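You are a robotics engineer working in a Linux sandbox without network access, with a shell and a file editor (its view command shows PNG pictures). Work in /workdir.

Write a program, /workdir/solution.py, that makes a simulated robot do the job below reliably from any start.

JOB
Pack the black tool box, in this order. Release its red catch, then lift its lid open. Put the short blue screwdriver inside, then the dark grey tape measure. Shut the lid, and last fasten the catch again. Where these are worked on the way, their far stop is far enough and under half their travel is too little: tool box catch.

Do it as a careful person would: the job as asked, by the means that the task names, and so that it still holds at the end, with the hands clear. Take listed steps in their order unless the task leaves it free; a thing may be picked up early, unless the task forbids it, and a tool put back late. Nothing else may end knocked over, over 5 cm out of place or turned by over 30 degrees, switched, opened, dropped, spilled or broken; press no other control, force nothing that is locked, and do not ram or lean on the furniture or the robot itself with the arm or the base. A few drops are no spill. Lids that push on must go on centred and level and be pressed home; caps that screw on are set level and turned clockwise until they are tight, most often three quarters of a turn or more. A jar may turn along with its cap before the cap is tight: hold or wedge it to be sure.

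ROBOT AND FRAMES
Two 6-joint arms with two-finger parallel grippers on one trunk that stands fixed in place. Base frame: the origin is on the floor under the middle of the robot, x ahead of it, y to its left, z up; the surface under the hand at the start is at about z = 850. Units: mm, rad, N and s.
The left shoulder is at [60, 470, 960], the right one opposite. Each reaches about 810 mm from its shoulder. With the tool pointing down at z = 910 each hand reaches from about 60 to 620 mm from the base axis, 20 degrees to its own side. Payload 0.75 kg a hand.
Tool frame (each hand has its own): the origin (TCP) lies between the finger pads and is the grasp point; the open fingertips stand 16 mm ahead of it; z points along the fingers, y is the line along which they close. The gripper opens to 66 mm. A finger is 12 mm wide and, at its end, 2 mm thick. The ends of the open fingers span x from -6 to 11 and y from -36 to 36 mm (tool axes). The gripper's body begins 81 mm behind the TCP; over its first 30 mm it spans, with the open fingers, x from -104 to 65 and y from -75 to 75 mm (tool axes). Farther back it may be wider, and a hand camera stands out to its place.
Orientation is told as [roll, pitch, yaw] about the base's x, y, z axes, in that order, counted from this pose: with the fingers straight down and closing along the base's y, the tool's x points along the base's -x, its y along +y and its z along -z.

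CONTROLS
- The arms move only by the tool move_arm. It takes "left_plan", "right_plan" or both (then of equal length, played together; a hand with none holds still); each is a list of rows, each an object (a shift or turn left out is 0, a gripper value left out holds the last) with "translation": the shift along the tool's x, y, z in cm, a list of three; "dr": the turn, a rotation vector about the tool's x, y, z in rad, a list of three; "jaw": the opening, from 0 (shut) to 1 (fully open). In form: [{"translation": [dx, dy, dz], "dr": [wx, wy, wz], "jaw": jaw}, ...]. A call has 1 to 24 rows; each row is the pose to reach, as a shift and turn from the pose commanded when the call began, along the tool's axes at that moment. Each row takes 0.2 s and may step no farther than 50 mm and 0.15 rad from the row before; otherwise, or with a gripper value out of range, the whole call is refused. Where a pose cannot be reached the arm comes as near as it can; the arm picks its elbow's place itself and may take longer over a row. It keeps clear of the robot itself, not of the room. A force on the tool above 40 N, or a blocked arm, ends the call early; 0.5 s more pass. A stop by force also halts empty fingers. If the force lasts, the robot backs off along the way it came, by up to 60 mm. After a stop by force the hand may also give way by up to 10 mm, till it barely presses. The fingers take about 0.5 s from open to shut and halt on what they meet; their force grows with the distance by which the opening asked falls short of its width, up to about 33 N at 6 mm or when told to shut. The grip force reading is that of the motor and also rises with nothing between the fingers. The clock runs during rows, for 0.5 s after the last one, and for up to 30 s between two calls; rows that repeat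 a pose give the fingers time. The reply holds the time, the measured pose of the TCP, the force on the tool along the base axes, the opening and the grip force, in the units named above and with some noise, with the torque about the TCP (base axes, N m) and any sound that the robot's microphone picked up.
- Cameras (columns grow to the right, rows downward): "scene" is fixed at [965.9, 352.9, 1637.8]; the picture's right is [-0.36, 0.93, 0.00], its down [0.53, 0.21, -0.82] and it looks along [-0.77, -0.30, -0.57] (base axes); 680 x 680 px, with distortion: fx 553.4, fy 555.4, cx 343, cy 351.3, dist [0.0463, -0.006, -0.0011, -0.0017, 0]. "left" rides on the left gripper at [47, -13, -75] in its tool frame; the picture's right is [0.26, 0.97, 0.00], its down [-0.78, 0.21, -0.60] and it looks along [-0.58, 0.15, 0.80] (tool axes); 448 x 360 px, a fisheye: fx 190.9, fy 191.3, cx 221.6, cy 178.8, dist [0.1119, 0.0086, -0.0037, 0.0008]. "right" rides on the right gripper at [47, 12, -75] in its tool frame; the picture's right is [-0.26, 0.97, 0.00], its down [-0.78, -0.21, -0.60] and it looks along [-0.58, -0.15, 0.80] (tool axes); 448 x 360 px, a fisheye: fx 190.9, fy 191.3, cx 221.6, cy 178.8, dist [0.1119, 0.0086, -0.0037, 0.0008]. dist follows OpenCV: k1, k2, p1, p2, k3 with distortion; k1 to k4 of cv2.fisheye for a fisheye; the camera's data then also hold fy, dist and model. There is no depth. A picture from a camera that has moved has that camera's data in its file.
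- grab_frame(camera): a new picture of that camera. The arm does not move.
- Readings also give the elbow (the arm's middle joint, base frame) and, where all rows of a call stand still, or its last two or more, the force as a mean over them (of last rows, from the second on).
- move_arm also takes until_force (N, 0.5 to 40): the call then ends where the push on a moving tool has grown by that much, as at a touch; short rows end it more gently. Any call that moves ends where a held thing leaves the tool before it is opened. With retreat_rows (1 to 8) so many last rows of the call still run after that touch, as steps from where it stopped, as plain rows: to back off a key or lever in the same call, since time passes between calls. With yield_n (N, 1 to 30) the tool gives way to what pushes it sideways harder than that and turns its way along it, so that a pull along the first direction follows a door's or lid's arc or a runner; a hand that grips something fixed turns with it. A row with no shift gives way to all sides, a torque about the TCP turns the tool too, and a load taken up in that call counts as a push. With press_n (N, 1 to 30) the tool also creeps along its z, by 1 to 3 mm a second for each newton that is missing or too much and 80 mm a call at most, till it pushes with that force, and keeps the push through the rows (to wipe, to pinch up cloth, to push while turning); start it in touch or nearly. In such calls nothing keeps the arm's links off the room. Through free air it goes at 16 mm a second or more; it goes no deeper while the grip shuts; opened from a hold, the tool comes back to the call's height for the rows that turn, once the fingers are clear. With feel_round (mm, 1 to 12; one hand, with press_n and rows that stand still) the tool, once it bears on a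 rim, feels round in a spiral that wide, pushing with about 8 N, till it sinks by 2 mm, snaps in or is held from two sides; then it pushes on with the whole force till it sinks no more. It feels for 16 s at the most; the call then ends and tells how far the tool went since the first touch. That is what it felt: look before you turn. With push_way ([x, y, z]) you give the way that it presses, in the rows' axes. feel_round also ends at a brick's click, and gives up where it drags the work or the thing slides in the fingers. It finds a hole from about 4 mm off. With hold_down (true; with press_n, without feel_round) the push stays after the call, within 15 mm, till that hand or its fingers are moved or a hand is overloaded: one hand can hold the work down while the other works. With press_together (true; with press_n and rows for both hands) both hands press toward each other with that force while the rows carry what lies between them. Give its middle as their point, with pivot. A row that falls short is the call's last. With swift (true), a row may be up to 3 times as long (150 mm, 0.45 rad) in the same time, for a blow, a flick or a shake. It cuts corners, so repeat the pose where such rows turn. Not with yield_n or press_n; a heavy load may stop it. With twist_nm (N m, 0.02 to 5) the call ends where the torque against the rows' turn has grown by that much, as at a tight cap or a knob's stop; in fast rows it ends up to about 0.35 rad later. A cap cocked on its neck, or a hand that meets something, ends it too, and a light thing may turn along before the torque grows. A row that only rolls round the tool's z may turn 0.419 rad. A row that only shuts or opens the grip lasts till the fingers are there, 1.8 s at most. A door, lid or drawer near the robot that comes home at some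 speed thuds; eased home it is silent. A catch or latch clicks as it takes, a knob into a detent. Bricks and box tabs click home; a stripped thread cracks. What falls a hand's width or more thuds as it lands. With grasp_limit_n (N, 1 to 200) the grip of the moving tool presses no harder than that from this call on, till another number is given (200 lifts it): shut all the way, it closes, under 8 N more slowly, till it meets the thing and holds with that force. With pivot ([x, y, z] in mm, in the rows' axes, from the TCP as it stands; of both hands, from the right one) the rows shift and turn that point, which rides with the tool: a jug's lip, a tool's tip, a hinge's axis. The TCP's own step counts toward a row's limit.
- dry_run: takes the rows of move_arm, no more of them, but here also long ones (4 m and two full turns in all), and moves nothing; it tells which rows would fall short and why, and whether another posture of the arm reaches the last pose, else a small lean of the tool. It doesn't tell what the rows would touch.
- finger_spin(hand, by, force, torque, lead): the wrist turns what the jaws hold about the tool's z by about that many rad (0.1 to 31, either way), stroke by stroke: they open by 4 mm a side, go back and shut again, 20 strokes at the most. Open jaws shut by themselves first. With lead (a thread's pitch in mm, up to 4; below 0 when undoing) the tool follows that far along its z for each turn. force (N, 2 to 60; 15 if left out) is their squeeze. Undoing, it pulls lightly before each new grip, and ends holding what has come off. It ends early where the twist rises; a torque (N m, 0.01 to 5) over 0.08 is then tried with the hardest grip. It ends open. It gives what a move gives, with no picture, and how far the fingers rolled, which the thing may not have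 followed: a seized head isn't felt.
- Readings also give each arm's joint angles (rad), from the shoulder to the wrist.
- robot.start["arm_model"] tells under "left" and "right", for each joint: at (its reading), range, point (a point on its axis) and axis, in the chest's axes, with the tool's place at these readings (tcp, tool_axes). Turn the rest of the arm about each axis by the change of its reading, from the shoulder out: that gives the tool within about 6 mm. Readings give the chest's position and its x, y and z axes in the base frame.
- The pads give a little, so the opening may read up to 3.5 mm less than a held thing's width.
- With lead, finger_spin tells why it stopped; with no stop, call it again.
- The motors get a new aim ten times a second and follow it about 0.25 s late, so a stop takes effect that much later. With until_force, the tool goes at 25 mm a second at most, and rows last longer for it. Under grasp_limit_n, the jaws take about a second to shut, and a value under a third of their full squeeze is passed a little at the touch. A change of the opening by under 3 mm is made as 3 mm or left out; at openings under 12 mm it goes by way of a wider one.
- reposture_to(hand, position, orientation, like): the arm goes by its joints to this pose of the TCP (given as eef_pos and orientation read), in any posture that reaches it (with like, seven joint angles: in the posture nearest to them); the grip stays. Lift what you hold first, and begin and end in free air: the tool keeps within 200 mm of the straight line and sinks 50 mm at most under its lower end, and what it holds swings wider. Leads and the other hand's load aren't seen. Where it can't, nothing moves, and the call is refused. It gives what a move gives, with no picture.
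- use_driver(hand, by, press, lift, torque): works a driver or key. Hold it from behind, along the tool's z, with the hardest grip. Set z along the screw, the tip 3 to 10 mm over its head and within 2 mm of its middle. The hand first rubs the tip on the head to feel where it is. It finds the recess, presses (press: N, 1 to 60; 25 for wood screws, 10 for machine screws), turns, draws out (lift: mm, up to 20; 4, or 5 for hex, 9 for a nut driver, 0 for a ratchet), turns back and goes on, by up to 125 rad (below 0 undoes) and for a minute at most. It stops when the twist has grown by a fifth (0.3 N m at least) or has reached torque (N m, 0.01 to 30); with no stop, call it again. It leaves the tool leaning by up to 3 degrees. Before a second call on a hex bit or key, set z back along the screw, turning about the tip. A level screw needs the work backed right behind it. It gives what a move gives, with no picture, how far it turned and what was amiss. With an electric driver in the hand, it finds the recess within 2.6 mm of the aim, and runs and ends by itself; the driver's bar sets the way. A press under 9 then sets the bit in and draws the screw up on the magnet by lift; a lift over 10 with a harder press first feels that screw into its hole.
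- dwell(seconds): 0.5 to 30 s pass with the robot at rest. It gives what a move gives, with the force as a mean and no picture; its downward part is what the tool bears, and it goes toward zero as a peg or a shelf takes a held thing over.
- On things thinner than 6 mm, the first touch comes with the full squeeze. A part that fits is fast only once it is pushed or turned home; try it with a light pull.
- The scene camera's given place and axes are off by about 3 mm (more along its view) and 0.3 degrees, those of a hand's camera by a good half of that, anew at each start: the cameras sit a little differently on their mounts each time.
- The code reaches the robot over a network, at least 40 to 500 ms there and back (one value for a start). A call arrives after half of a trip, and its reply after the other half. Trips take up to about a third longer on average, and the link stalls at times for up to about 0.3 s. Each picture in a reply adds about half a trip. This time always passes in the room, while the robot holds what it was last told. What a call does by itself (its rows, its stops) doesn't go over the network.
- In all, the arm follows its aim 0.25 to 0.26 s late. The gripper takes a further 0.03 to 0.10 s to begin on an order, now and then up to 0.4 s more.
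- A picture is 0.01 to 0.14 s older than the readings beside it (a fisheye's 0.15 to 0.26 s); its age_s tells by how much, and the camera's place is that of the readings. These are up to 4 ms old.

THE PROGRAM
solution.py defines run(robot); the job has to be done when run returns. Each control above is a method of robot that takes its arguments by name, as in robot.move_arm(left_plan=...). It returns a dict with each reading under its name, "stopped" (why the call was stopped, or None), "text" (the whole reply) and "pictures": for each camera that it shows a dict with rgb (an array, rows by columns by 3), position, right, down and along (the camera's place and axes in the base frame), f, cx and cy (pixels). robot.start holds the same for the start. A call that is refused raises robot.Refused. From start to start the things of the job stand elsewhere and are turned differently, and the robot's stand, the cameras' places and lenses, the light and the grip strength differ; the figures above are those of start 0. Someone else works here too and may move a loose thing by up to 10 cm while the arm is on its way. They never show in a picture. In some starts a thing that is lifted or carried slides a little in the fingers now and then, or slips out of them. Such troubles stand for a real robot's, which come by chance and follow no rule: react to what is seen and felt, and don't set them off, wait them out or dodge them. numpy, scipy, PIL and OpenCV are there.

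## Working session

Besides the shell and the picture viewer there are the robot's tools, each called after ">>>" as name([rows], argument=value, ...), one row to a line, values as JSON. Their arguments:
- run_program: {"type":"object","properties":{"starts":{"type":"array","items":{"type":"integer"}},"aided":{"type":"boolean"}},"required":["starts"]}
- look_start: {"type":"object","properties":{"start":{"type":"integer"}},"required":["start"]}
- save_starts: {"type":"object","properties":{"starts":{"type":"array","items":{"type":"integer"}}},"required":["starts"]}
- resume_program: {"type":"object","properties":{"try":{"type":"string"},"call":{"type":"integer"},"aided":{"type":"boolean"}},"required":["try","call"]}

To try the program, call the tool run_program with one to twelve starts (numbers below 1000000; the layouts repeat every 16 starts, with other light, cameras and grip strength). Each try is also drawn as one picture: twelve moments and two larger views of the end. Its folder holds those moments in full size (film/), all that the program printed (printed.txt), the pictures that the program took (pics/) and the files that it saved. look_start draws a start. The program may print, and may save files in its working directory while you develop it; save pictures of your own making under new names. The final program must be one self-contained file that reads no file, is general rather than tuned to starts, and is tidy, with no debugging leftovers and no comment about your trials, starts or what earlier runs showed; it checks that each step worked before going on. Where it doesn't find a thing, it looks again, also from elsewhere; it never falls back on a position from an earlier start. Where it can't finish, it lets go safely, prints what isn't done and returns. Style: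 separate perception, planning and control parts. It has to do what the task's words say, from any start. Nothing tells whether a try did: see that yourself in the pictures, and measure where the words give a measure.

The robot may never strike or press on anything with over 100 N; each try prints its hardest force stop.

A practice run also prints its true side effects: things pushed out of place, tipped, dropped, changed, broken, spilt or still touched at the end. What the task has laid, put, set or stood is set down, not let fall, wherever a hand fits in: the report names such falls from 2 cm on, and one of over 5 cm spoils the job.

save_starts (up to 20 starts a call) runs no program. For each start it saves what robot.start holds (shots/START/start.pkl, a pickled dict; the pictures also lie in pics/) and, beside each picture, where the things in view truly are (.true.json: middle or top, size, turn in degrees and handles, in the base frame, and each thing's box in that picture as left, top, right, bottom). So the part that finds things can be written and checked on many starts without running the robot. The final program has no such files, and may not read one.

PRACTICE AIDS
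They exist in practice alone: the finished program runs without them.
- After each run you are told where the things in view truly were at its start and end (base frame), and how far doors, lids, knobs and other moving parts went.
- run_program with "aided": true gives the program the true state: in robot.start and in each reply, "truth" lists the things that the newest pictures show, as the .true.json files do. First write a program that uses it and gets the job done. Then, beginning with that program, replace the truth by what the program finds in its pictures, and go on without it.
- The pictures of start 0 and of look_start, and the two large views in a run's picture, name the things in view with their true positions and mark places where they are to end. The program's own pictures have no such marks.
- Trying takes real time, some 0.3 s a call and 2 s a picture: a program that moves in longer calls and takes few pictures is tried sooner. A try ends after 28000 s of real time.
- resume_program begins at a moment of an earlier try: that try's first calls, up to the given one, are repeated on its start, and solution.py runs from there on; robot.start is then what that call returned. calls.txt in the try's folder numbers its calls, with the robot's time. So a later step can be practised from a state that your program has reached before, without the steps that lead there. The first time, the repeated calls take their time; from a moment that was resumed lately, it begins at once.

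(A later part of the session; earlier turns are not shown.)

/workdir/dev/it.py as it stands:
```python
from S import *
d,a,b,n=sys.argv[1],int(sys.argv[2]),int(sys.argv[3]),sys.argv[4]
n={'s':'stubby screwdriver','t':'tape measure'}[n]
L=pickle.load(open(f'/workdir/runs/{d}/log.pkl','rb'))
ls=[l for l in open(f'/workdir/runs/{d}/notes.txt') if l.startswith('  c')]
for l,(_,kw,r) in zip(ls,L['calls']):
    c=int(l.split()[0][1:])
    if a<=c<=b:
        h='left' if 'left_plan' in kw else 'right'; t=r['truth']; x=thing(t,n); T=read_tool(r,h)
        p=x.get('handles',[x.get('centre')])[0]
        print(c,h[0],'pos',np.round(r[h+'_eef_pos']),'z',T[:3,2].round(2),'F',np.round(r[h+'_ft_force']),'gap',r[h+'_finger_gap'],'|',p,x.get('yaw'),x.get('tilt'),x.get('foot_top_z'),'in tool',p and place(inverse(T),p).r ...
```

>>> run_program(starts=[34,38,43,52,55,56,57,58], aided=true)

```text
start 34: the program ran to its end; ended at 312 s after 129 calls; force stops 1, the hardest at 40 N; side effects: tool box was pushed out of place; picture: runs/011_start34/film.png
truly, at the start (base frame, mm): tool box catch middle [314.0, -25.0, 961.0], turned to 0.0 degrees (shut 0.0, open 70.0); tool box lid middle [422.0, -52.0, 996.0], turned to -0.0 degrees (shut 0.0, open 105.0); stubby screwdriver middle [461.0, 382.0, 866.0], turned -55.0 degrees; tool box middle [426.0, -53.0, 912.0], turned -9.0 degrees; tape measure middle [328.0, -389.0, 883.0], turned 99.0 degrees
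truly, at the end (base frame, mm): tool box catch middle [308.0, 60.0, 961.0], turned to 0.0 degrees (shut 0.0, open 70.0); tool box lid middle [412.0, 20.0, 996.0], turned to -0.0 degrees (shut 0.0, open 105.0); tool box middle [416.0, 19.0, 912.0], turned -17.0 degrees
truly, parts that move: tool box catch turns from 0 (shut) to 70 (open) degrees: 0 at the start, 0 to 70 on the way, 0 at the end; tool box lid turns from 0 (shut) to 105 (open) degrees: -0 at the start, -0 to 105 on the way, -0 at the end; right bench drawer slides from 0 (shut) to 380 (open) mm: 0 at the start, 0 to 0 on the way, 0 at the end; bronze bush of cover one slides from 0 (shut) to 14 (open) mm: 0 at the start, 0 to 0 on the way, 0 at the end; bronze bush of cover two slides from 0 (shut) to 14 (open) mm: 0 at the start, 0 to 0 on the way, 0 at the end; left bench drawer slides from 0 (shut) to 380 (open) mm: 0 at the start, 0 to 0 on the way, 0 at the end; press ram slides from 0 (shut) to 42 (open) mm: -0 at the start, -0 to -0 on the way, -0 at the end; heater switch turns from 0 (shut) to 90 (open) degrees: 0 at the start, 0 to 0 on the way, 0 at the end
While trying to shut the lid: the lid isn't where it should be.
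The tool box is packed and fastened.

start 38: the program ran to its end; ended at 373 s after 165 calls; force stops 1, the hardest at 40 N; side effects: tool box was pushed out of place; picture: runs/011_start38/film.png
truly, at the start (base frame, mm): tool box catch middle [309.0, -25.0, 961.0], turned to 0.0 degrees (shut 0.0, open 70.0); tool box lid middle [420.0, -34.0, 996.0], turned to -0.0 degrees (shut 0.0, open 105.0); stubby screwdriver middle [428.0, 357.0, 866.0], turned 111.0 degrees; tool box middle [424.0, -34.0, 912.0], turned 0.0 degrees; tape measure middle [458.0, -289.0, 883.0], turned -124.0 degrees
truly, at the end (base frame, mm): tool box catch middle [285.0, 35.0, 961.0], turned to 0.0 degrees (shut 0.0, open 70.0); tool box lid middle [395.0, 20.0, 996.0], turned to -0.0 degrees (shut 0.0, open 105.0); tool box middle [399.0, 19.0, 912.0], turned -3.0 degrees
truly, parts that move: tool box catch turns from 0 (shut) to 70 (open) degrees: 0 at the start, 0 to 70 on the way, 0 at the end; tool box lid turns from 0 (shut) to 105 (open) degrees: -0 at the start, -0 to 105 on the way, -0 at the end; bronze bush of cover one slides from 0 (shut) to 14 (open) mm: 0 at the start, 0 to 0 on the way, 0 at the end; bronze bush of cover two slides from 0 (shut) to 14 (open) mm: 0 at the start, 0 to 0 on the way, 0 at the end; heater switch turns from 0 (shut) to 90 (open) degrees: 0 at the start, 0 to 0 on the way, 0 at the end; right bench drawer slides from 0 (shut) to 380 (open) mm: 0 at the start, 0 to 0 on the way, 0 at the end; left bench drawer slides from 0 (shut) to 380 (open) mm: 0 at the start, 0 to 0 on the way, 0 at the end; parts scale tare button slides from 0 (shut) to 2 (open) mm: -0 at the start, -0 to -0 on the way, -0 at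 the end
While trying to put the tape measure in: the box doesn't look as expected.
While trying to shut the lid: the lid isn't where it should be.
The tool box is packed and fastened.

start 43: the program ran to its end; ended at 1242 s after 829 calls; force stops 0; side effects: stubby screwdriver on the floor; picture: runs/011_start43/film.png
truly, at the start (base frame, mm): tool box catch middle [373.0, -41.0, 961.0], turned to 0.0 degrees (shut 0.0, open 70.0); tool box lid middle [484.0, -50.0, 996.0], turned to -0.0 degrees (shut 0.0, open 105.0); stubby screwdriver middle [459.0, 262.0, 866.0], turned -23.0 degrees; tool box middle [488.0, -50.0, 912.0], turned 0.0 degrees; tape measure middle [536.0, -304.0, 883.0], turned -4.0 degrees
truly, at the end (base frame, mm): tool box catch middle [373.0, -26.0, 938.0], turned to 70.0 degrees (shut 0.0, open 70.0); tool box lid middle [641.0, -50.0, 1063.0], turned to 105.0 degrees (shut 0.0, open 105.0); stubby screwdriver middle [78.0, 411.0, 10.0], turned -58.0 degrees; tool box middle [488.0, -50.0, 912.0], turned 0.0 degrees; tape measure middle [536.0, -304.0, 883.0], turned -4.0 degrees
truly, parts that move: tool box catch turns from 0 (shut) to 70 (open) degrees: 0 at the start, 0 to 70 on the way, 70 at the end; tool box lid turns from 0 (shut) to 105 (open) degrees: -0 at the start, -0 to 105 on the way, 105 at the end; right bench drawer slides from 0 (shut) to 380 (open) mm: 0 at the start, 0 to 0 on the way, 0 at the end; bronze bush of cover one slides from 0 (shut) to 14 (open) mm: 0 at the start, 0 to 0 on the way, 0 at the end; left bench drawer slides from 0 (shut) to 380 (open) mm: 0 at the start, 0 to 0 on the way, 0 at the end; bronze bush of cover two slides from 0 (shut) to 14 (open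) mm: 0 at the start, 0 to 0 on the way, 0 at the end; heater switch turns from 0 (shut) to 90 (open) degrees: 0 at the start, 0 to 0 on the way, 0 at the end; parts scale tare button slides from 0 (shut) to 2 (open) mm: -0 at the start, -0 to -0 on the way, -0 at the end
While trying to put the screwdriver in: the screwdriver can't be found.
While trying to put the screwdriver in: the screwdriver doesn't stay in the hand.
While trying to put the screwdriver in: the screwdriver doesn't stay in the hand.
While trying to put the screwdriver in: the screwdriver can't be found.
Not done: put the screwdriver in, put the tape measure in, shut the lid, fasten the catch.

start 52: the program ran to its end; ended at 273 s after 125 calls; force stops 0; side effects: none; picture: runs/011_start52/film.png
truly, at the start (base frame, mm): tool box catch middle [189.0, -41.0, 961.0], turned to 0.0 degrees (shut 0.0, open 70.0); tool box lid middle [300.0, -50.0, 996.0], turned to -0.0 degrees (shut 0.0, open 105.0); stubby screwdriver middle [363.0, 256.0, 866.0], turned -100.0 degrees; tool box middle [304.0, -50.0, 912.0], turned 0.0 degrees; tape measure middle [330.0, -351.0, 883.0], turned 109.0 degrees; grease tin middle [510.0, -100.0, 869.0], turned -90.0 degrees; bronze bush of cover one middle [500.0, 270.0, 884.0], slid to 0.0 (shut 0.0, open 14.0); press ram middle [720.0, 450.0, 1074.0], slid to -0.0 (shut 0.0, open 42.0); bearing cover middle [500.0, 270.0, 865.0], turned -90.0 degrees; ball bearing middle [500.0, 20.0, 859.0], turned -90.0 degrees; press lever middle [741.0, 390.0, 1227.0], turned to -0.0 degrees (shut 0.0, open 95.0)
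truly, at the end (base frame, mm): tool box catch middle [188.0, -48.0, 961.0], turned to 0.0 degrees (shut 0.0, open 70.0); tool box lid middle [299.0, -58.0, 996.0], turned to -0.0 degrees (shut 0.0, open 105.0); tool box middle [303.0, -58.0, 912.0], turned 0.0 degrees; bronze bush of cover one middle [500.0, 270.0, 884.0], slid to 0.0 (shut 0.0, open 14.0); bearing cover middle [500.0, 270.0, 865.0], turned -90.0 degrees; press ram middle [720.0, 450.0, 1074.0], slid to -0.0 (shut 0.0, open 42.0)
truly, parts that move: tool box catch turns from 0 (shut) to 70 (open) degrees: 0 at the start, 0 to 70 on the way, 0 at the end; tool box lid turns from 0 (shut) to 105 (open) degrees: -0 at the start, -0 to 105 on the way, -0 at the end; bronze bush of cover one slides from 0 (shut) to 14 (open) mm: 0 at the start, 0 to 0 on the way, 0 at the end; press ram slides from 0 (shut) to 42 (open) mm: -0 at the start, -0 to -0 on the way, -0 at the end; press lever turns from 0 (shut) to 95 (open) degrees: -0 at the start, -0 to -0 on the way, -0 at the end; bronze bush of cover two slides from 0 (shut) to 14 (open) mm: 0 at the start, 0 to 0 on the way, 0 at the end; left bench drawer slides from 0 (shut) to 380 (open) mm: 0 at the start, 0 to 0 on the way, 0 at the end; right bench drawer slides from 0 (shut) to 380 (open) mm: 0 at the start, 0 to 0 on the way, 0 at the end
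The tool box is packed and fastened.

start 55: the program ran to its end; ended at 239 s after 106 calls; force stops 0; side effects: none; picture: runs/011_start55/film.png
truly, at the start (base frame, mm): tool box catch middle [255.0, -137.0, 961.0], turned to 0.0 degrees (shut 0.0, open 70.0); tool box lid middle [365.0, -120.0, 996.0], turned to -0.0 degrees (shut 0.0, open 105.0); stubby screwdriver middle [332.0, 176.0, 866.0], turned 155.0 degrees; tool box middle [369.0, -119.0, 912.0], turned 13.0 degrees; tape measure middle [437.0, -412.0, 883.0], turned -103.0 degrees; press ram middle [720.0, 500.0, 1074.0], slid to -0.0 (shut 0.0, open 42.0); press lever middle [741.0, 441.0, 1227.0], turned to -0.0 degrees (shut 0.0, open 95.0)
truly, at the end (base frame, mm): tool box catch middle [257.0, -141.0, 961.0], turned to 0.0 degrees (shut 0.0, open 70.0); tool box lid middle [366.0, -123.0, 996.0], turned to -0.0 degrees (shut 0.0, open 105.0); stubby screwdriver middle [340.0, -8.0, 869.0], turned 117.0 degrees; tool box middle [370.0, -122.0, 912.0], turned 14.0 degrees; tape measure middle [398.0, -208.0, 886.0], turned -76.0 degrees; press ram middle [720.0, 500.0, 1074.0], slid to -0.0 (shut 0.0, open 42.0); press lever middle [741.0, 441.0, 1227.0], turned to -0.0 degrees (shut 0.0, open 95.0)
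truly, parts that move: tool box catch turns from 0 (shut) to 70 (open) degrees: 0 at the start, 0 to 70 on the way, 0 at the end; tool box lid turns from 0 (shut) to 105 (open) degrees: -0 at the start, -0 to 105 on the way, -0 at the end; press ram slides from 0 (shut) to 42 (open) mm: -0 at the start, -0 to -0 on the way, -0 at the end; press lever turns from 0 (shut) to 95 (open) degrees: -0 at the start, -0 to -0 on the way, -0 at the end; bronze bush of cover one slides from 0 (shut) to 14 (open) mm: 0 at the start, 0 to 0 on the way, 0 at the end; right bench drawer slides from 0 (shut) to 380 (open) mm: 0 at the start, 0 to 0 on the way, 0 at the end; parts scale tare button slides from 0 (shut) to 2 (open) mm: -0 at the start, -0 to -0 on the way, -0 at the end; left bench drawer slides from 0 (shut) to 380 (open) mm: 0 at the start, 0 to 0 on the way, 0 at the end
The tool box is packed and fastened.

start 56: the program ran to its end; ended at 286 s after 133 calls; force stops 1, the hardest at 40 N; side effects: tool box was pushed out of place; picture: runs/011_start56/film.png
truly, at the start (base frame, mm): tool box catch middle [272.0, 30.0, 961.0], turned to 0.0 degrees (shut 0.0, open 70.0); tool box lid middle [382.0, 14.0, 996.0], turned to -0.0 degrees (shut 0.0, open 105.0); stubby screwdriver middle [394.0, 333.0, 866.0], turned -31.0 degrees; tool box middle [386.0, 14.0, 912.0], turned -4.0 degrees; tape measure middle [280.0, -238.0, 883.0], turned 179.0 degrees; bronze bush of cover one middle [570.0, 363.0, 884.0], slid to 0.0 (shut 0.0, open 14.0); bearing cover middle [570.0, 363.0, 865.0], turned -90.0 degrees; press ram middle [720.0, 500.0, 1074.0], slid to -0.0 (shut 0.0, open 42.0); press lever middle [741.0, 441.0, 1227.0],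 turned to -0.0 degrees (shut 0.0, open 95.0)
truly, at the end (base frame, mm): tool box catch middle [256.0, -96.0, 961.0], turned to 0.0 degrees (shut 0.0, open 70.0); tool box lid middle [367.0, -93.0, 996.0], turned to -0.0 degrees (shut 0.0, open 105.0); tool box middle [371.0, -93.0, 912.0], turned 6.0 degrees; bronze bush of cover one middle [570.0, 363.0, 884.0], slid to 0.0 (shut 0.0, open 14.0); press ram middle [720.0, 500.0, 1074.0], slid to -0.0 (shut 0.0, open 42.0); bearing cover middle [570.0, 363.0, 865.0], turned -90.0 degrees; press lever middle [741.0, 441.0, 1227.0], turned to -0.0 degrees (shut 0.0, open 95.0)
truly, parts that move: tool box catch turns from 0 (shut) to 70 (open) degrees: 0 at the start, 0 to 70 on the way, 0 at the end; tool box lid turns from 0 (shut) to 105 (open) degrees: -0 at the start, -0 to 105 on the way, -0 at the end; bronze bush of cover one slides from 0 (shut) to 14 (open) mm: 0 at the start, 0 to 0 on the way, 0 at the end; press ram slides from 0 (shut) to 42 (open) mm: -0 at the start, -0 to -0 on the way, -0 at the end; press lever turns from 0 (shut) to 95 (open) degrees: -0 at the start, -0 to -0 on the way, -0 at the end; bronze bush of cover two slides from 0 (shut) to 14 (open) mm: 0 at the start, 0 to 0 on the way, 0 at the end; heater switch turns from 0 (shut) to 90 (open) degrees: 0 at the start, 0 to 0 on the way, 0 at the end; left bench drawer slides from 0 (shut) to 380 (open) mm: 0 at the start, 0 to 0 on the way, 0 at the end
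While trying to shut the lid: the lid isn't where it should be.
The tool box is packed and fastened.

start 57: the program ran to its end; ended at 275 s after 128 calls; force stops 2, the hardest at 40 N; side effects: tool box was pushed out of place; picture: runs/011_start57/film.png
truly, at the start (base frame, mm): tool box catch middle [317.0, 31.0, 961.0], turned to 0.0 degrees (shut 0.0, open 70.0); tool box lid middle [427.0, 13.0, 996.0], turned to -0.0 degrees (shut 0.0, open 105.0); stubby screwdriver middle [454.0, 289.0, 866.0], turned 57.0 degrees; tool box middle [431.0, 13.0, 912.0], turned -5.0 degrees; tape measure middle [435.0, -296.0, 883.0], turned 152.0 degrees
truly, at the end (base frame, mm): tool box catch middle [301.0, -67.0, 961.0], turned to 0.0 degrees (shut 0.0, open 70.0); tool box lid middle [412.0, -68.0, 996.0], turned to -0.0 degrees (shut 0.0, open 105.0); tool box middle [417.0, -68.0, 912.0], turned 4.0 degrees
truly, parts that move: tool box catch turns from 0 (shut) to 70 (open) degrees: 0 at the start, 0 to 70 on the way, 0 at the end; tool box lid turns from 0 (shut) to 105 (open) degrees: -0 at the start, -0 to 105 on the way, -0 at the end; bronze bush of cover one slides from 0 (shut) to 14 (open) mm: 0 at the start, 0 to 0 on the way, 0 at the end; bronze bush of cover two slides from 0 (shut) to 14 (open) mm: 0 at the start, 0 to 0 on the way, 0 at the end; press lever turns from 0 (shut) to 95 (open) degrees: -0 at the start, -0 to -0 on the way, -0 at the end; left bench drawer slides from 0 (shut) to 380 (open) mm: 0 at the start, 0 to 0 on the way, 0 at the end; press ram slides from 0 (shut) to 42 (open) mm: -0 at the start, -0 to -0 on the way, -0 at the end; right bench drawer slides from 0 (shut) to 380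 (open) mm: 0 at the start, 0 to 0 on the way, 0 at the end
While trying to shut the lid: the lid isn't where it should be.
The tool box is packed and fastened.

start 58: the program ran to its end; ended at 288 s after 132 calls; force stops 0; side effects: tool box was pushed out of place; picture: runs/011_start58/film.png
truly, at the start (base frame, mm): tool box catch middle [200.0, 59.0, 961.0], turned to 0.0 degrees (shut 0.0, open 70.0); tool box lid middle [311.0, 50.0, 996.0], turned to -0.0 degrees (shut 0.0, open 105.0); stubby screwdriver middle [326.0, 305.0, 866.0], turned -32.0 degrees; tool box middle [315.0, 50.0, 912.0], turned 0.0 degrees; tape measure middle [396.0, -291.0, 883.0], turned 147.0 degrees; ball bearing middle [511.0, 120.0, 859.0], turned -90.0 degrees; grease tin middle [521.0, 0.0, 869.0], turned -90.0 degrees; ball bearing middle [541.0, 230.0, 859.0], turned -90.0 degrees
truly, at the end (base frame, mm): tool box catch middle [195.0, -48.0, 961.0], turned to 0.0 degrees (shut 0.0, open 70.0); tool box lid middle [306.0, -37.0, 996.0], turned to -0.0 degrees (shut 0.0, open 105.0); tool box middle [310.0, -36.0, 912.0], turned 10.0 degrees; bronze bush of cover one middle [511.0, 370.0, 884.0], slid to 0.0 (shut 0.0, open 14.0); bearing cover middle [511.0, 370.0, 865.0], turned -90.0 degrees; press ram middle [720.0, 550.0, 1074.0], slid to -0.0 (shut 0.0, open 42.0); press lever middle [741.0, 491.0, 1227.0], turned to -0.0 degrees (shut 0.0, open 95.0); bronze bush of cover two middle [631.0, 380.0, 884.0], slid to 0.0 (shut 0.0, open 14.0)
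truly, parts that move: tool box catch turns from 0 (shut) to 70 (open) degrees: 0 at the start, 0 to 70 on the way, 0 at the end; tool box lid turns from 0 (shut) to 105 (open) degrees: -0 at the start, -0 to 105 on the way, -0 at the end; bronze bush of cover one slides from 0 (shut) to 14 (open) mm: 0 at the start, 0 to 0 on the way, 0 at the end; press ram slides from 0 (shut) to 42 (open) mm: -0 at the start, -0 to -0 on the way, -0 at the end; press lever turns from 0 (shut) to 95 (open) degrees: -0 at the start, -0 to -0 on the way, -0 at the end; bronze bush of cover two slides from 0 (shut) to 14 (open) mm: 0 at the start, 0 to 0 on the way, 0 at the end; left bench drawer slides from 0 (shut) to 380 (open) mm: 0 at the start, 0 to 0 on the way, 0 at the end; right bench drawer slides from 0 (shut) to 380 (open) mm: 0 at the start, 0 to 0 on the way, 0 at the end
While trying to shut the lid: the lid isn't where it should be.
The tool box is packed and fastened.
```

```bash
cd /workdir/dev; python3 tl.py '011_start3*' '011_start5*'; grep -A22 '> shut' ../runs/011_start58/notes.txt | cut -c1-140 | head -30
```

```text
== 011_start34
    _take_handle right c93 r rows4 BOX -3,-3,-0.6 lid 23.5
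    _take_handle right c94 l rows7 BOX -4,22,-5.1 lid 21.5
    _lower_handle right c95 r rows14 BOX 1,6,-1.5 STOP lid 15.7
    _lower_handle right c96 r rows5 BOX -3,-5,0.3 lid 13.9
    _confirm right view 24   FIT [0.38, 19.48, 1.06] [0.0, 69.7] err [11.9, -17.3, 7.7]
    _confirm right view 24   FIT [0.36, 18.1, 1.71] [0.0, 69.7] err [9.7, -18.6, 2.8]
    _confirm right c102 l rows8 BOX 12,35,-3.6 lid 7.8
    _confirm right c103 l rows17 BOX -11,16,3.3 ['heard: thud lid -0.0
== 011_start38
    _put view 21   FIT [0.56, 18.74, 2.08] [105.0, 66.7] err [6.2, -4.6, -0.7]
    _put view 21   FIT [0.53, 18.39, 1.53] [105.0, 66.6] err [5.6, -2.9, -0.3]
    _take_handle right c128 l rows7 BOX -7,28,-6.2 lid 20.2
    _lower_handle right c129 r rows16 BOX -2,4,-1.1 STOP lid 15.9
    _lower_handle right c130 r rows8 BOX -4,-5,0.0 lid 14.7
    _confirm right view 36   FIT [0.35, 20.73, 2.59] [0.0, 64.7] err [17.3, -21.6, 7.1]
    _confirm right view 36   FIT [0.41, 22.94, 1.45] [0.0, 64.7] err [23.7, -19.7, 7.2]
    _confirm right c135 l rows18 BOX -16,31,3.4 ['heard: thud lid -0.0
    _push c159 l rows2 BOX 0,-3,0.6 lid -0.0
== 011_start52
    _take_handle right c102 r rows4 BOX -4,-3,-0.6 lid 27.8
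    _lower_handle right c104 r rows16 BOX 3,1,-0.6 ['heard: thud lid -0.0
    _push c119 l rows2 BOX 1,-3,0.6 lid -0.0
== 011_start55
    _lower_handle right c87 r rows16  ['heard: thud lid -0.0
== 011_start56
    _put view 21   FIT [0.68, 26.12, 1.74] [105.0, 70.1] err [1.3, -2.5, -0.2]
    _take_handle left c94 r rows7 BOX -9,-27,7.6 lid 18.2
    _lower_handle left c95 l rows15 BOX -0,-4,0.5 STOP lid 13.8
    _lower_handle left c96 l rows5 BOX -2,4,-0.3 lid 12.4
    _lower_handle left c98 l rows4  OOR lid 12.5
    _confirm left view 25   FIT [0.44, 23.33, 2.96] [0.0, 70.0] err [15.2, 10.5, -8.0]
    _confirm left view 25   FIT [0.43, 24.0, 1.46] [0.0, 70.0] err [15.3, 9.2, -7.9]
    _confirm left c103 r rows8 BOX 9,-45,4.5 lid 7.4
    _confirm left c104 r rows18 BOX -15,-28,-3.4 ['heard: thud lid -0.0
    _push c126 l rows13 BOX 1,-5,0.8 lid -0.0
== 011_start57
    _take_handle left c89 r rows7 BOX -6,-22,6.4 lid 18.3
    _lower_handle left c90 l rows17 BOX -1,-7,1.4 STOP lid 15.0
    _lower_handle left c91 l rows15 BOX -2,6,-0.6 STOP lid 15.3
    _confirm left view 25   FIT [0.37, 20.52, 2.5] [0.0, 69.4] err [14.4, 10.6, -9.4]
    _confirm left view 25   FIT [0.45, 23.02, 1.98] [0.0, 69.3] err [21.2, 7.2, -10.2]
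    _confirm left c98 r rows8 BOX 8,-33,3.9 lid 7.9
    _confirm left c99 r rows18 BOX -18,-17,-4.5 ['heard: thud lid -0.0
    _push c121 l rows13 BOX 1,-3,0.8 lid -0.0
== 011_start58
    _take_handle left c97 r rows7 BOX -4,-26,7.9 lid 18.3
    _lower_handle left c98 l rows14 BOX -1,-4,0.8 lid 12.9
    _lower_handle left c100 l rows4 BOX 2,-6,1.2 OOR lid 14.0
    _confirm left view 25   FIT [0.42, 20.85, 4.09] [0.0, 69.3] err [7.5, 18.6, -9.7]
    _confirm left view 25   FIT [0.4, 19.85, 1.98] [0.0, 69.2] err [9.6, 17.4, -9.6]
    _confirm left c104 r rows19 BOX -4,-48,-0.6 ['heard: thud lid -0.0
    _push c126 l rows13 BOX 2,-3,0.6 lid -0.0
> shut
> _take_edge right 28
  c82 move_arm r rows17 t178 pos[380.0, -157.0, 1328.0] F[16.0, 5.0, 8.0] gap56.1 g0.1 stop=None   70.0 105.0
  c83 move_arm r rows17 t182 pos[451.0, -178.0, 1062.0] F[4.0, 1.0, 6.0] gap56.1 g0.0 stop=None   70.0 105.0
  view 23 right
  FIT [0.91, 64.03, 1.41] [105.0, 69.2] err [-5.8, 1.4, 0.3]
  c85 move_arm r rows8 t185 pos[460.0, -124.0, 1091.0] F[-1.0, -2.0, -10.0] gap56.1 g0.0 stop=None   70.0 105.0
  c86 move_arm r rows2 t186 pos[459.0, -123.0, 1098.0] F[4.0, -0.0, -10.0] gap56.1 g0.0 stop=None   70.0 105.0
  c87 move_arm r rows2 t187 pos[459.0, -122.0, 1098.0] F[13.0, 4.0, -8.0] gap56.1 g0.1 stop=None   70.0 105.0
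> _swing_edge right 
  c88 move_arm r rows18 t191 pos[363.0, -125.0, 1094.0] F[13.0, 8.0, -8.0] gap56.4 g0.3 stop=None   70.0 58.6
  c89 move_arm r rows18 t195 pos[290.0, -128.0, 1037.0] F[13.0, 8.0, -12.0] gap56.7 g2.3 stop=None   70.0 19.7
  c90 move_arm r rows2 t196 pos[289.0, -129.0, 1039.0] F[15.0, 8.0, -13.0] gap56.7 g2.2 stop=None   70.0 20.4
> _take_handle left 
  c91 move_arm l rows18 t201 pos[336.0, 92.0, 1115.0] F[2.0, -0.0, 6.0] gap40.5 g0.2 stop=None   70.0 20.6
  view 24 left
  FIT [0.9, 46.68, 1.0] [21.0, 69.2] err [-6.2, 0.7, 0.3]
  c93 move_arm l rows7 t203 pos[342.0, 66.0, 1072.0] F[3.0, 0.0, 6.0] gap40.5 g0.0 stop=None   70.0 20.6
  c94 move_arm l rows2 t204 pos[340.0, 65.0, 1069.0] F[4.0, -2.0, 6.0] gap40.5 g0.0 stop=None   70.0 20.7
  c95 move_arm l rows4 t206 pos[339.0, 65.0, 1068.0] F[3.0, -2.0, 9.0] gap11.1 g27.9 stop=None   70.0 20.7
  c96 move_arm l rows4 t207 pos[339.0, 66.0, 1070.0] F[-8.0, 11.0, -17.0] gap11.1 g28.3 stop=None   70.0 21.2
  c97 move_arm r rows7 t209 pos[313.0, -172.0, 1030.0] F[-13.0, 23.0, 5.0] gap55.8 g0.1 stop=None   70.0 18.3
> _lower_handle left 
--
> shut
> _measure
  c120 move_arm r rows15 t261 pos[174.0, -91.0, 1104.0] F[-6.0, -15.0, -7.0] gap66.0 g0.0 stop=None   70.0 -0.0
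  view 33 right
  FIT [0.93, 92.14, 0.49] [-0.0, 69.1] err [-6.2, 1.3, 0.1]
  CATCH est 65.0 true 70.0
```

```bash
cd /workdir/dev; grep -n -A48 '> stow' ../runs/011_start43/notes.txt | cut -c1-210 | head -64; python3 it.py 011_start43 50 62 s
```

```text
72:> stow screwdriver
73-> _find screwdriver
74-  c47 move_arm l rows21 t104 pos[449.0, 337.0, 1115.0] F[17.0, -4.0, 7.0] gap65.9 g0.0 stop=None   70.0 105.0
75-  view 12 left
76-  SEE scre [435.0, 272.0, 866.0] -23.0 0 [([425.0, 268.0], -22, 33, 0.64, 1.0), ([426.0, 268.0], -25, 33, 0.63, 1.0)]
77-> _choose_grip screwdriver 
78-  grip ('left', [[0.34, 0.0, -0.94], [-1.5, 0.0, 20.63]])
79-> _pick screwdriver  left 
80-  c49 move_arm l rows15 t109 pos[389.0, 286.0, 984.0] F[13.0, -8.0, 2.0] gap55.1 g0.0 stop=None   70.0 105.0
81-  view 13 left
82-  SEE scre [435.0, 272.0, 866.0] -23.0 0 [([424.0, 270.0], -22, 33, 0.62, 1.0), ([439.0, 263.0], 160, 33, 0.48, 1.0)]
83-  c51 move_arm l rows4 t111 pos[411.0, 274.0, 928.0] F[2.0, -1.0, 7.0] gap55.1 g0.2 stop=None   70.0 105.0
84-  view 14 left
85-  SEE scre [435.0, 272.0, 866.0] -23.0 0 [([424.0, 270.0], -22, 33, 0.61, 1.0), ([439.0, 264.0], 162, 33, 0.53, 1.0)]
86-  c53 move_arm l rows7 t114 pos[427.0, 269.0, 872.0] F[-2.0, 2.0, 6.0] gap55.1 g0.0 stop=None   70.0 105.0
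87-  c54 move_arm l rows2 t115 pos[429.0, 269.0, 872.0] F[10.0, -5.0, 0.0] gap55.1 g0.0 stop=None   70.0 105.0
88-  c55 move_arm l rows2 t116 pos[426.0, 269.0, 871.0] F[2.0, 0.0, -10.0] gap55.1 g0.0 stop=None   70.0 105.0
89-  c56 move_arm l rows2 t117 pos[427.0, 267.0, 874.0] F[-1.0, 0.0, -11.0] gap55.1 g0.1 stop=None   70.0 105.0
90-  c57 move_arm l rows4 t118 pos[427.0, 266.0, 874.0] F[-2.0, 1.0, -4.0] gap34.0 g26.7 stop=None   70.0 105.0
91-  c58 move_arm l rows7 t120 pos[428.0, 268.0, 937.0] F[1.0, -1.0, -12.0] gap34.0 g27.1 stop=None   70.0 105.0
92-> _put 
93-  c59 move_arm l rows13 t123 pos[459.0, 108.0, 1098.0] F[3.0, -3.0, 3.0] gap0.0 g19.0 stop=stopped in row 8 (left hand): the held thing left the tool; the commanded pose is now the measured one  ['heard: thu
94-> _release  
95-  c60 move_arm l rows4 t125 pos[459.0, 108.0, 1098.0] F[2.0, -2.0, 1.0] gap47.0 g0.0 stop=None  ['heard: thud'] 70.0 105.0
96-  view 15 left
97-> _find screwdriver left 
98-  SEE scre [65.0, 432.0, 16.0] -58.0 154 []
99-  c62 move_arm l rows6 t127 pos[419.0, 148.0, 1125.0] F[-12.0, 12.0, -12.0] gap65.9 g0.1 stop=None   70.0 105.0
100-  view 16 left
101-  SEE scre [65.0, 432.0, 16.0] -58.0 154 []
102-  c64 move_arm l rows7 t130 pos[429.0, 295.0, 1116.0] F[15.0, -10.0, 10.0] gap65.9 g0.1 stop=None   70.0 105.0
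103-  view 17 left
104-  SEE scre [65.0, 432.0, 16.0] -58.0 154 []
105-  c66 move_arm l rows5 t131 pos[507.0, 270.0, 1099.0] F[-15.0, 8.0, -8.0] gap65.9 g0.1 stop=None   70.0 105.0
106-  view 18 left
107-  SEE scre [65.0, 432.0, 16.0] -58.0 154 []
108-  c68 move_arm l rows6 t133 pos[377.0, 265.0, 1119.0] F[11.0, -6.0, 2.0] gap65.9 g0.1 stop=None   70.0 105.0
109-  view 19 left
110-  SEE scre [65.0, 432.0, 16.0] -58.0 154 []
111-  c70 move_arm l rows9 t136 pos[476.0, 482.0, 1117.0] F[16.0, -0.0, 7.0] gap65.9 g0.1 stop=None   70.0 105.0
112-  view 20 left
113-  SEE scre [65.0, 432.0, 16.0] -58.0 154 []
114-  c72 move_arm l rows13 t139 pos[404.0, 126.0, 1095.0] F[-6.0, 7.0, -2.0] gap65.9 g0.1 stop=None   70.0 105.0
115-  view 21 left
116-  SEE scre [65.0, 432.0, 16.0] -58.0 154 []
117-  c74 move_arm l rows7 t142 pos[284.0, 82.0, 1120.0] F[-7.0, 17.0, -12.0] gap65.9 g0.1 stop=None   70.0 105.0
118-  view 22 left
119-  SEE scre [65.0, 432.0, 16.0] -58.0 154 []
120-  c76 move_arm l rows20 t147 pos[313.0, 474.0, 1182.0] F[12.0, -0.0, 10.0] gap65.9 g0.0 stop=None   70.0 105.0
--
167:> stow screwdriver
168-> _find screwdriver
169-  c107 move_arm l rows8 t201 pos[443.0, 341.0, 1119.0] F[-14.0, 4.0, -9.0] gap65.9 g0.0 stop=None   70.0 105.0
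170-  view 38 left
171-  SEE scre [65.0, 432.0, 16.0] -58.0 154 []
172-  c109 move_arm l rows5 t203 pos[510.0, 262.0, 1096.0] F[-14.0, 10.0, -8.0] gap65.9 g0.0 stop=None   70.0 105.0
173-  view 39 left
174-  SEE scre [65.0, 432.0, 16.0] -58.0 154 []
175-  c111 move_arm l rows6 t205 pos[377.0, 266.0, 1117.0] F[13.0, -9.0, 6.0] gap65.9 g0.0 stop=None   70.0 105.0
176-  view 40 left
177-  SEE scre [65.0, 432.0, 16.0] -58.0 154 []
178-  c113 move_arm l rows9 t208 pos[476.0, 481.0, 1112.0] F[18.0, 0.0, 10.0] gap65.9 g0.2 stop=None   70.0 105.0
179-  view 41 left
180-  SEE scre [65.0, 432.0, 16.0] -58.0 154 []
51 l pos [411. 274. 928.] z [ 0.36 -0.14 -0.92] F [ 2. -1.  7.] gap 55.1 | [435.0, 272.0, 866.0] -23.0 0 [850.0, 883.0] in tool [ 2.  7. 66.] box [488.0, -50.0, 912.0]
53 l pos [427. 269. 872.] z [ 0.34 -0.15 -0.93] F [-2.  2.  6.] gap 55.1 | [435.0, 272.0, 866.0] -23.0 0 [850.0, 883.0] in tool [-4.  6.  8.] box [488.0, -50.0, 912.0]
54 l pos [429. 269. 872.] z [ 0.35 -0.15 -0.92] F [10. -5.  0.] gap 55.1 | [435.0, 272.0, 866.0] -23.0 0 [850.0, 883.0] in tool [-2.  5.  7.] box [488.0, -50.0, 912.0]
55 l pos [426. 269. 871.] z [ 0.34 -0.14 -0.93] F [  2.   0. -10.] gap 55.1 | [435.0, 272.0, 866.0] -23.0 0 [850.0, 883.0] in tool [-4.  6.  8.] box [488.0, -50.0, 912.0]
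56 l pos [427. 267. 874.] z [ 0.34 -0.15 -0.93] F [ -1.   0. -11.] gap 55.1 | [435.0, 272.0, 866.0] -23.0 0 [850.0, 883.0] in tool [-2.  8.  9.] box [488.0, -50.0, 912.0]
57 l pos [427. 266. 874.] z [ 0.34 -0.15 -0.93] F [-2.  1. -4.] gap 34.0 | [435.0, 269.0, 867.0] -21.0 3 [850.0, 884.0] in tool [-3.  5.  9.] box [488.0, -50.0, 912.0]
58 l pos [428. 268. 937.] z [ 0.33 -0.14 -0.93] F [  1.  -1. -12.] gap 34.0 | [435.0, 271.0, 929.0] -21.0 3 [911.0, 947.0] in tool [-3.  5. 10.] box [488.0, -50.0, 912.0]
59 l pos [ 459.  108. 1098.] z [ 0.41 -0.45 -0.79] F [ 3. -3.  3.] gap 0.0 | [40.0, 473.0, 174.0] -46.0 71 [142.0, 200.0] in tool [ 976. -230.  396.] box [488.0, -50.0, 912.0]
60 l pos [ 459.  108. 1098.] z [ 0.41 -0.45 -0.79] F [ 2. -2.  1.] gap 47.0 | [65.0, 432.0, 16.0] -58.0 154 [-23.0, 42.0] in tool [1033. -249.  550.] box [488.0, -50.0, 912.0]
62 l pos [ 419.  148. 1125.] z [ 0.2  -0.18 -0.96] F [-12.  12. -12.] gap 65.9 | [65.0, 432.0, 16.0] -58.0 154 [-23.0, 42.0] in tool [ 705. -226.  942.] box [488.0, -50.0, 912.0]
```

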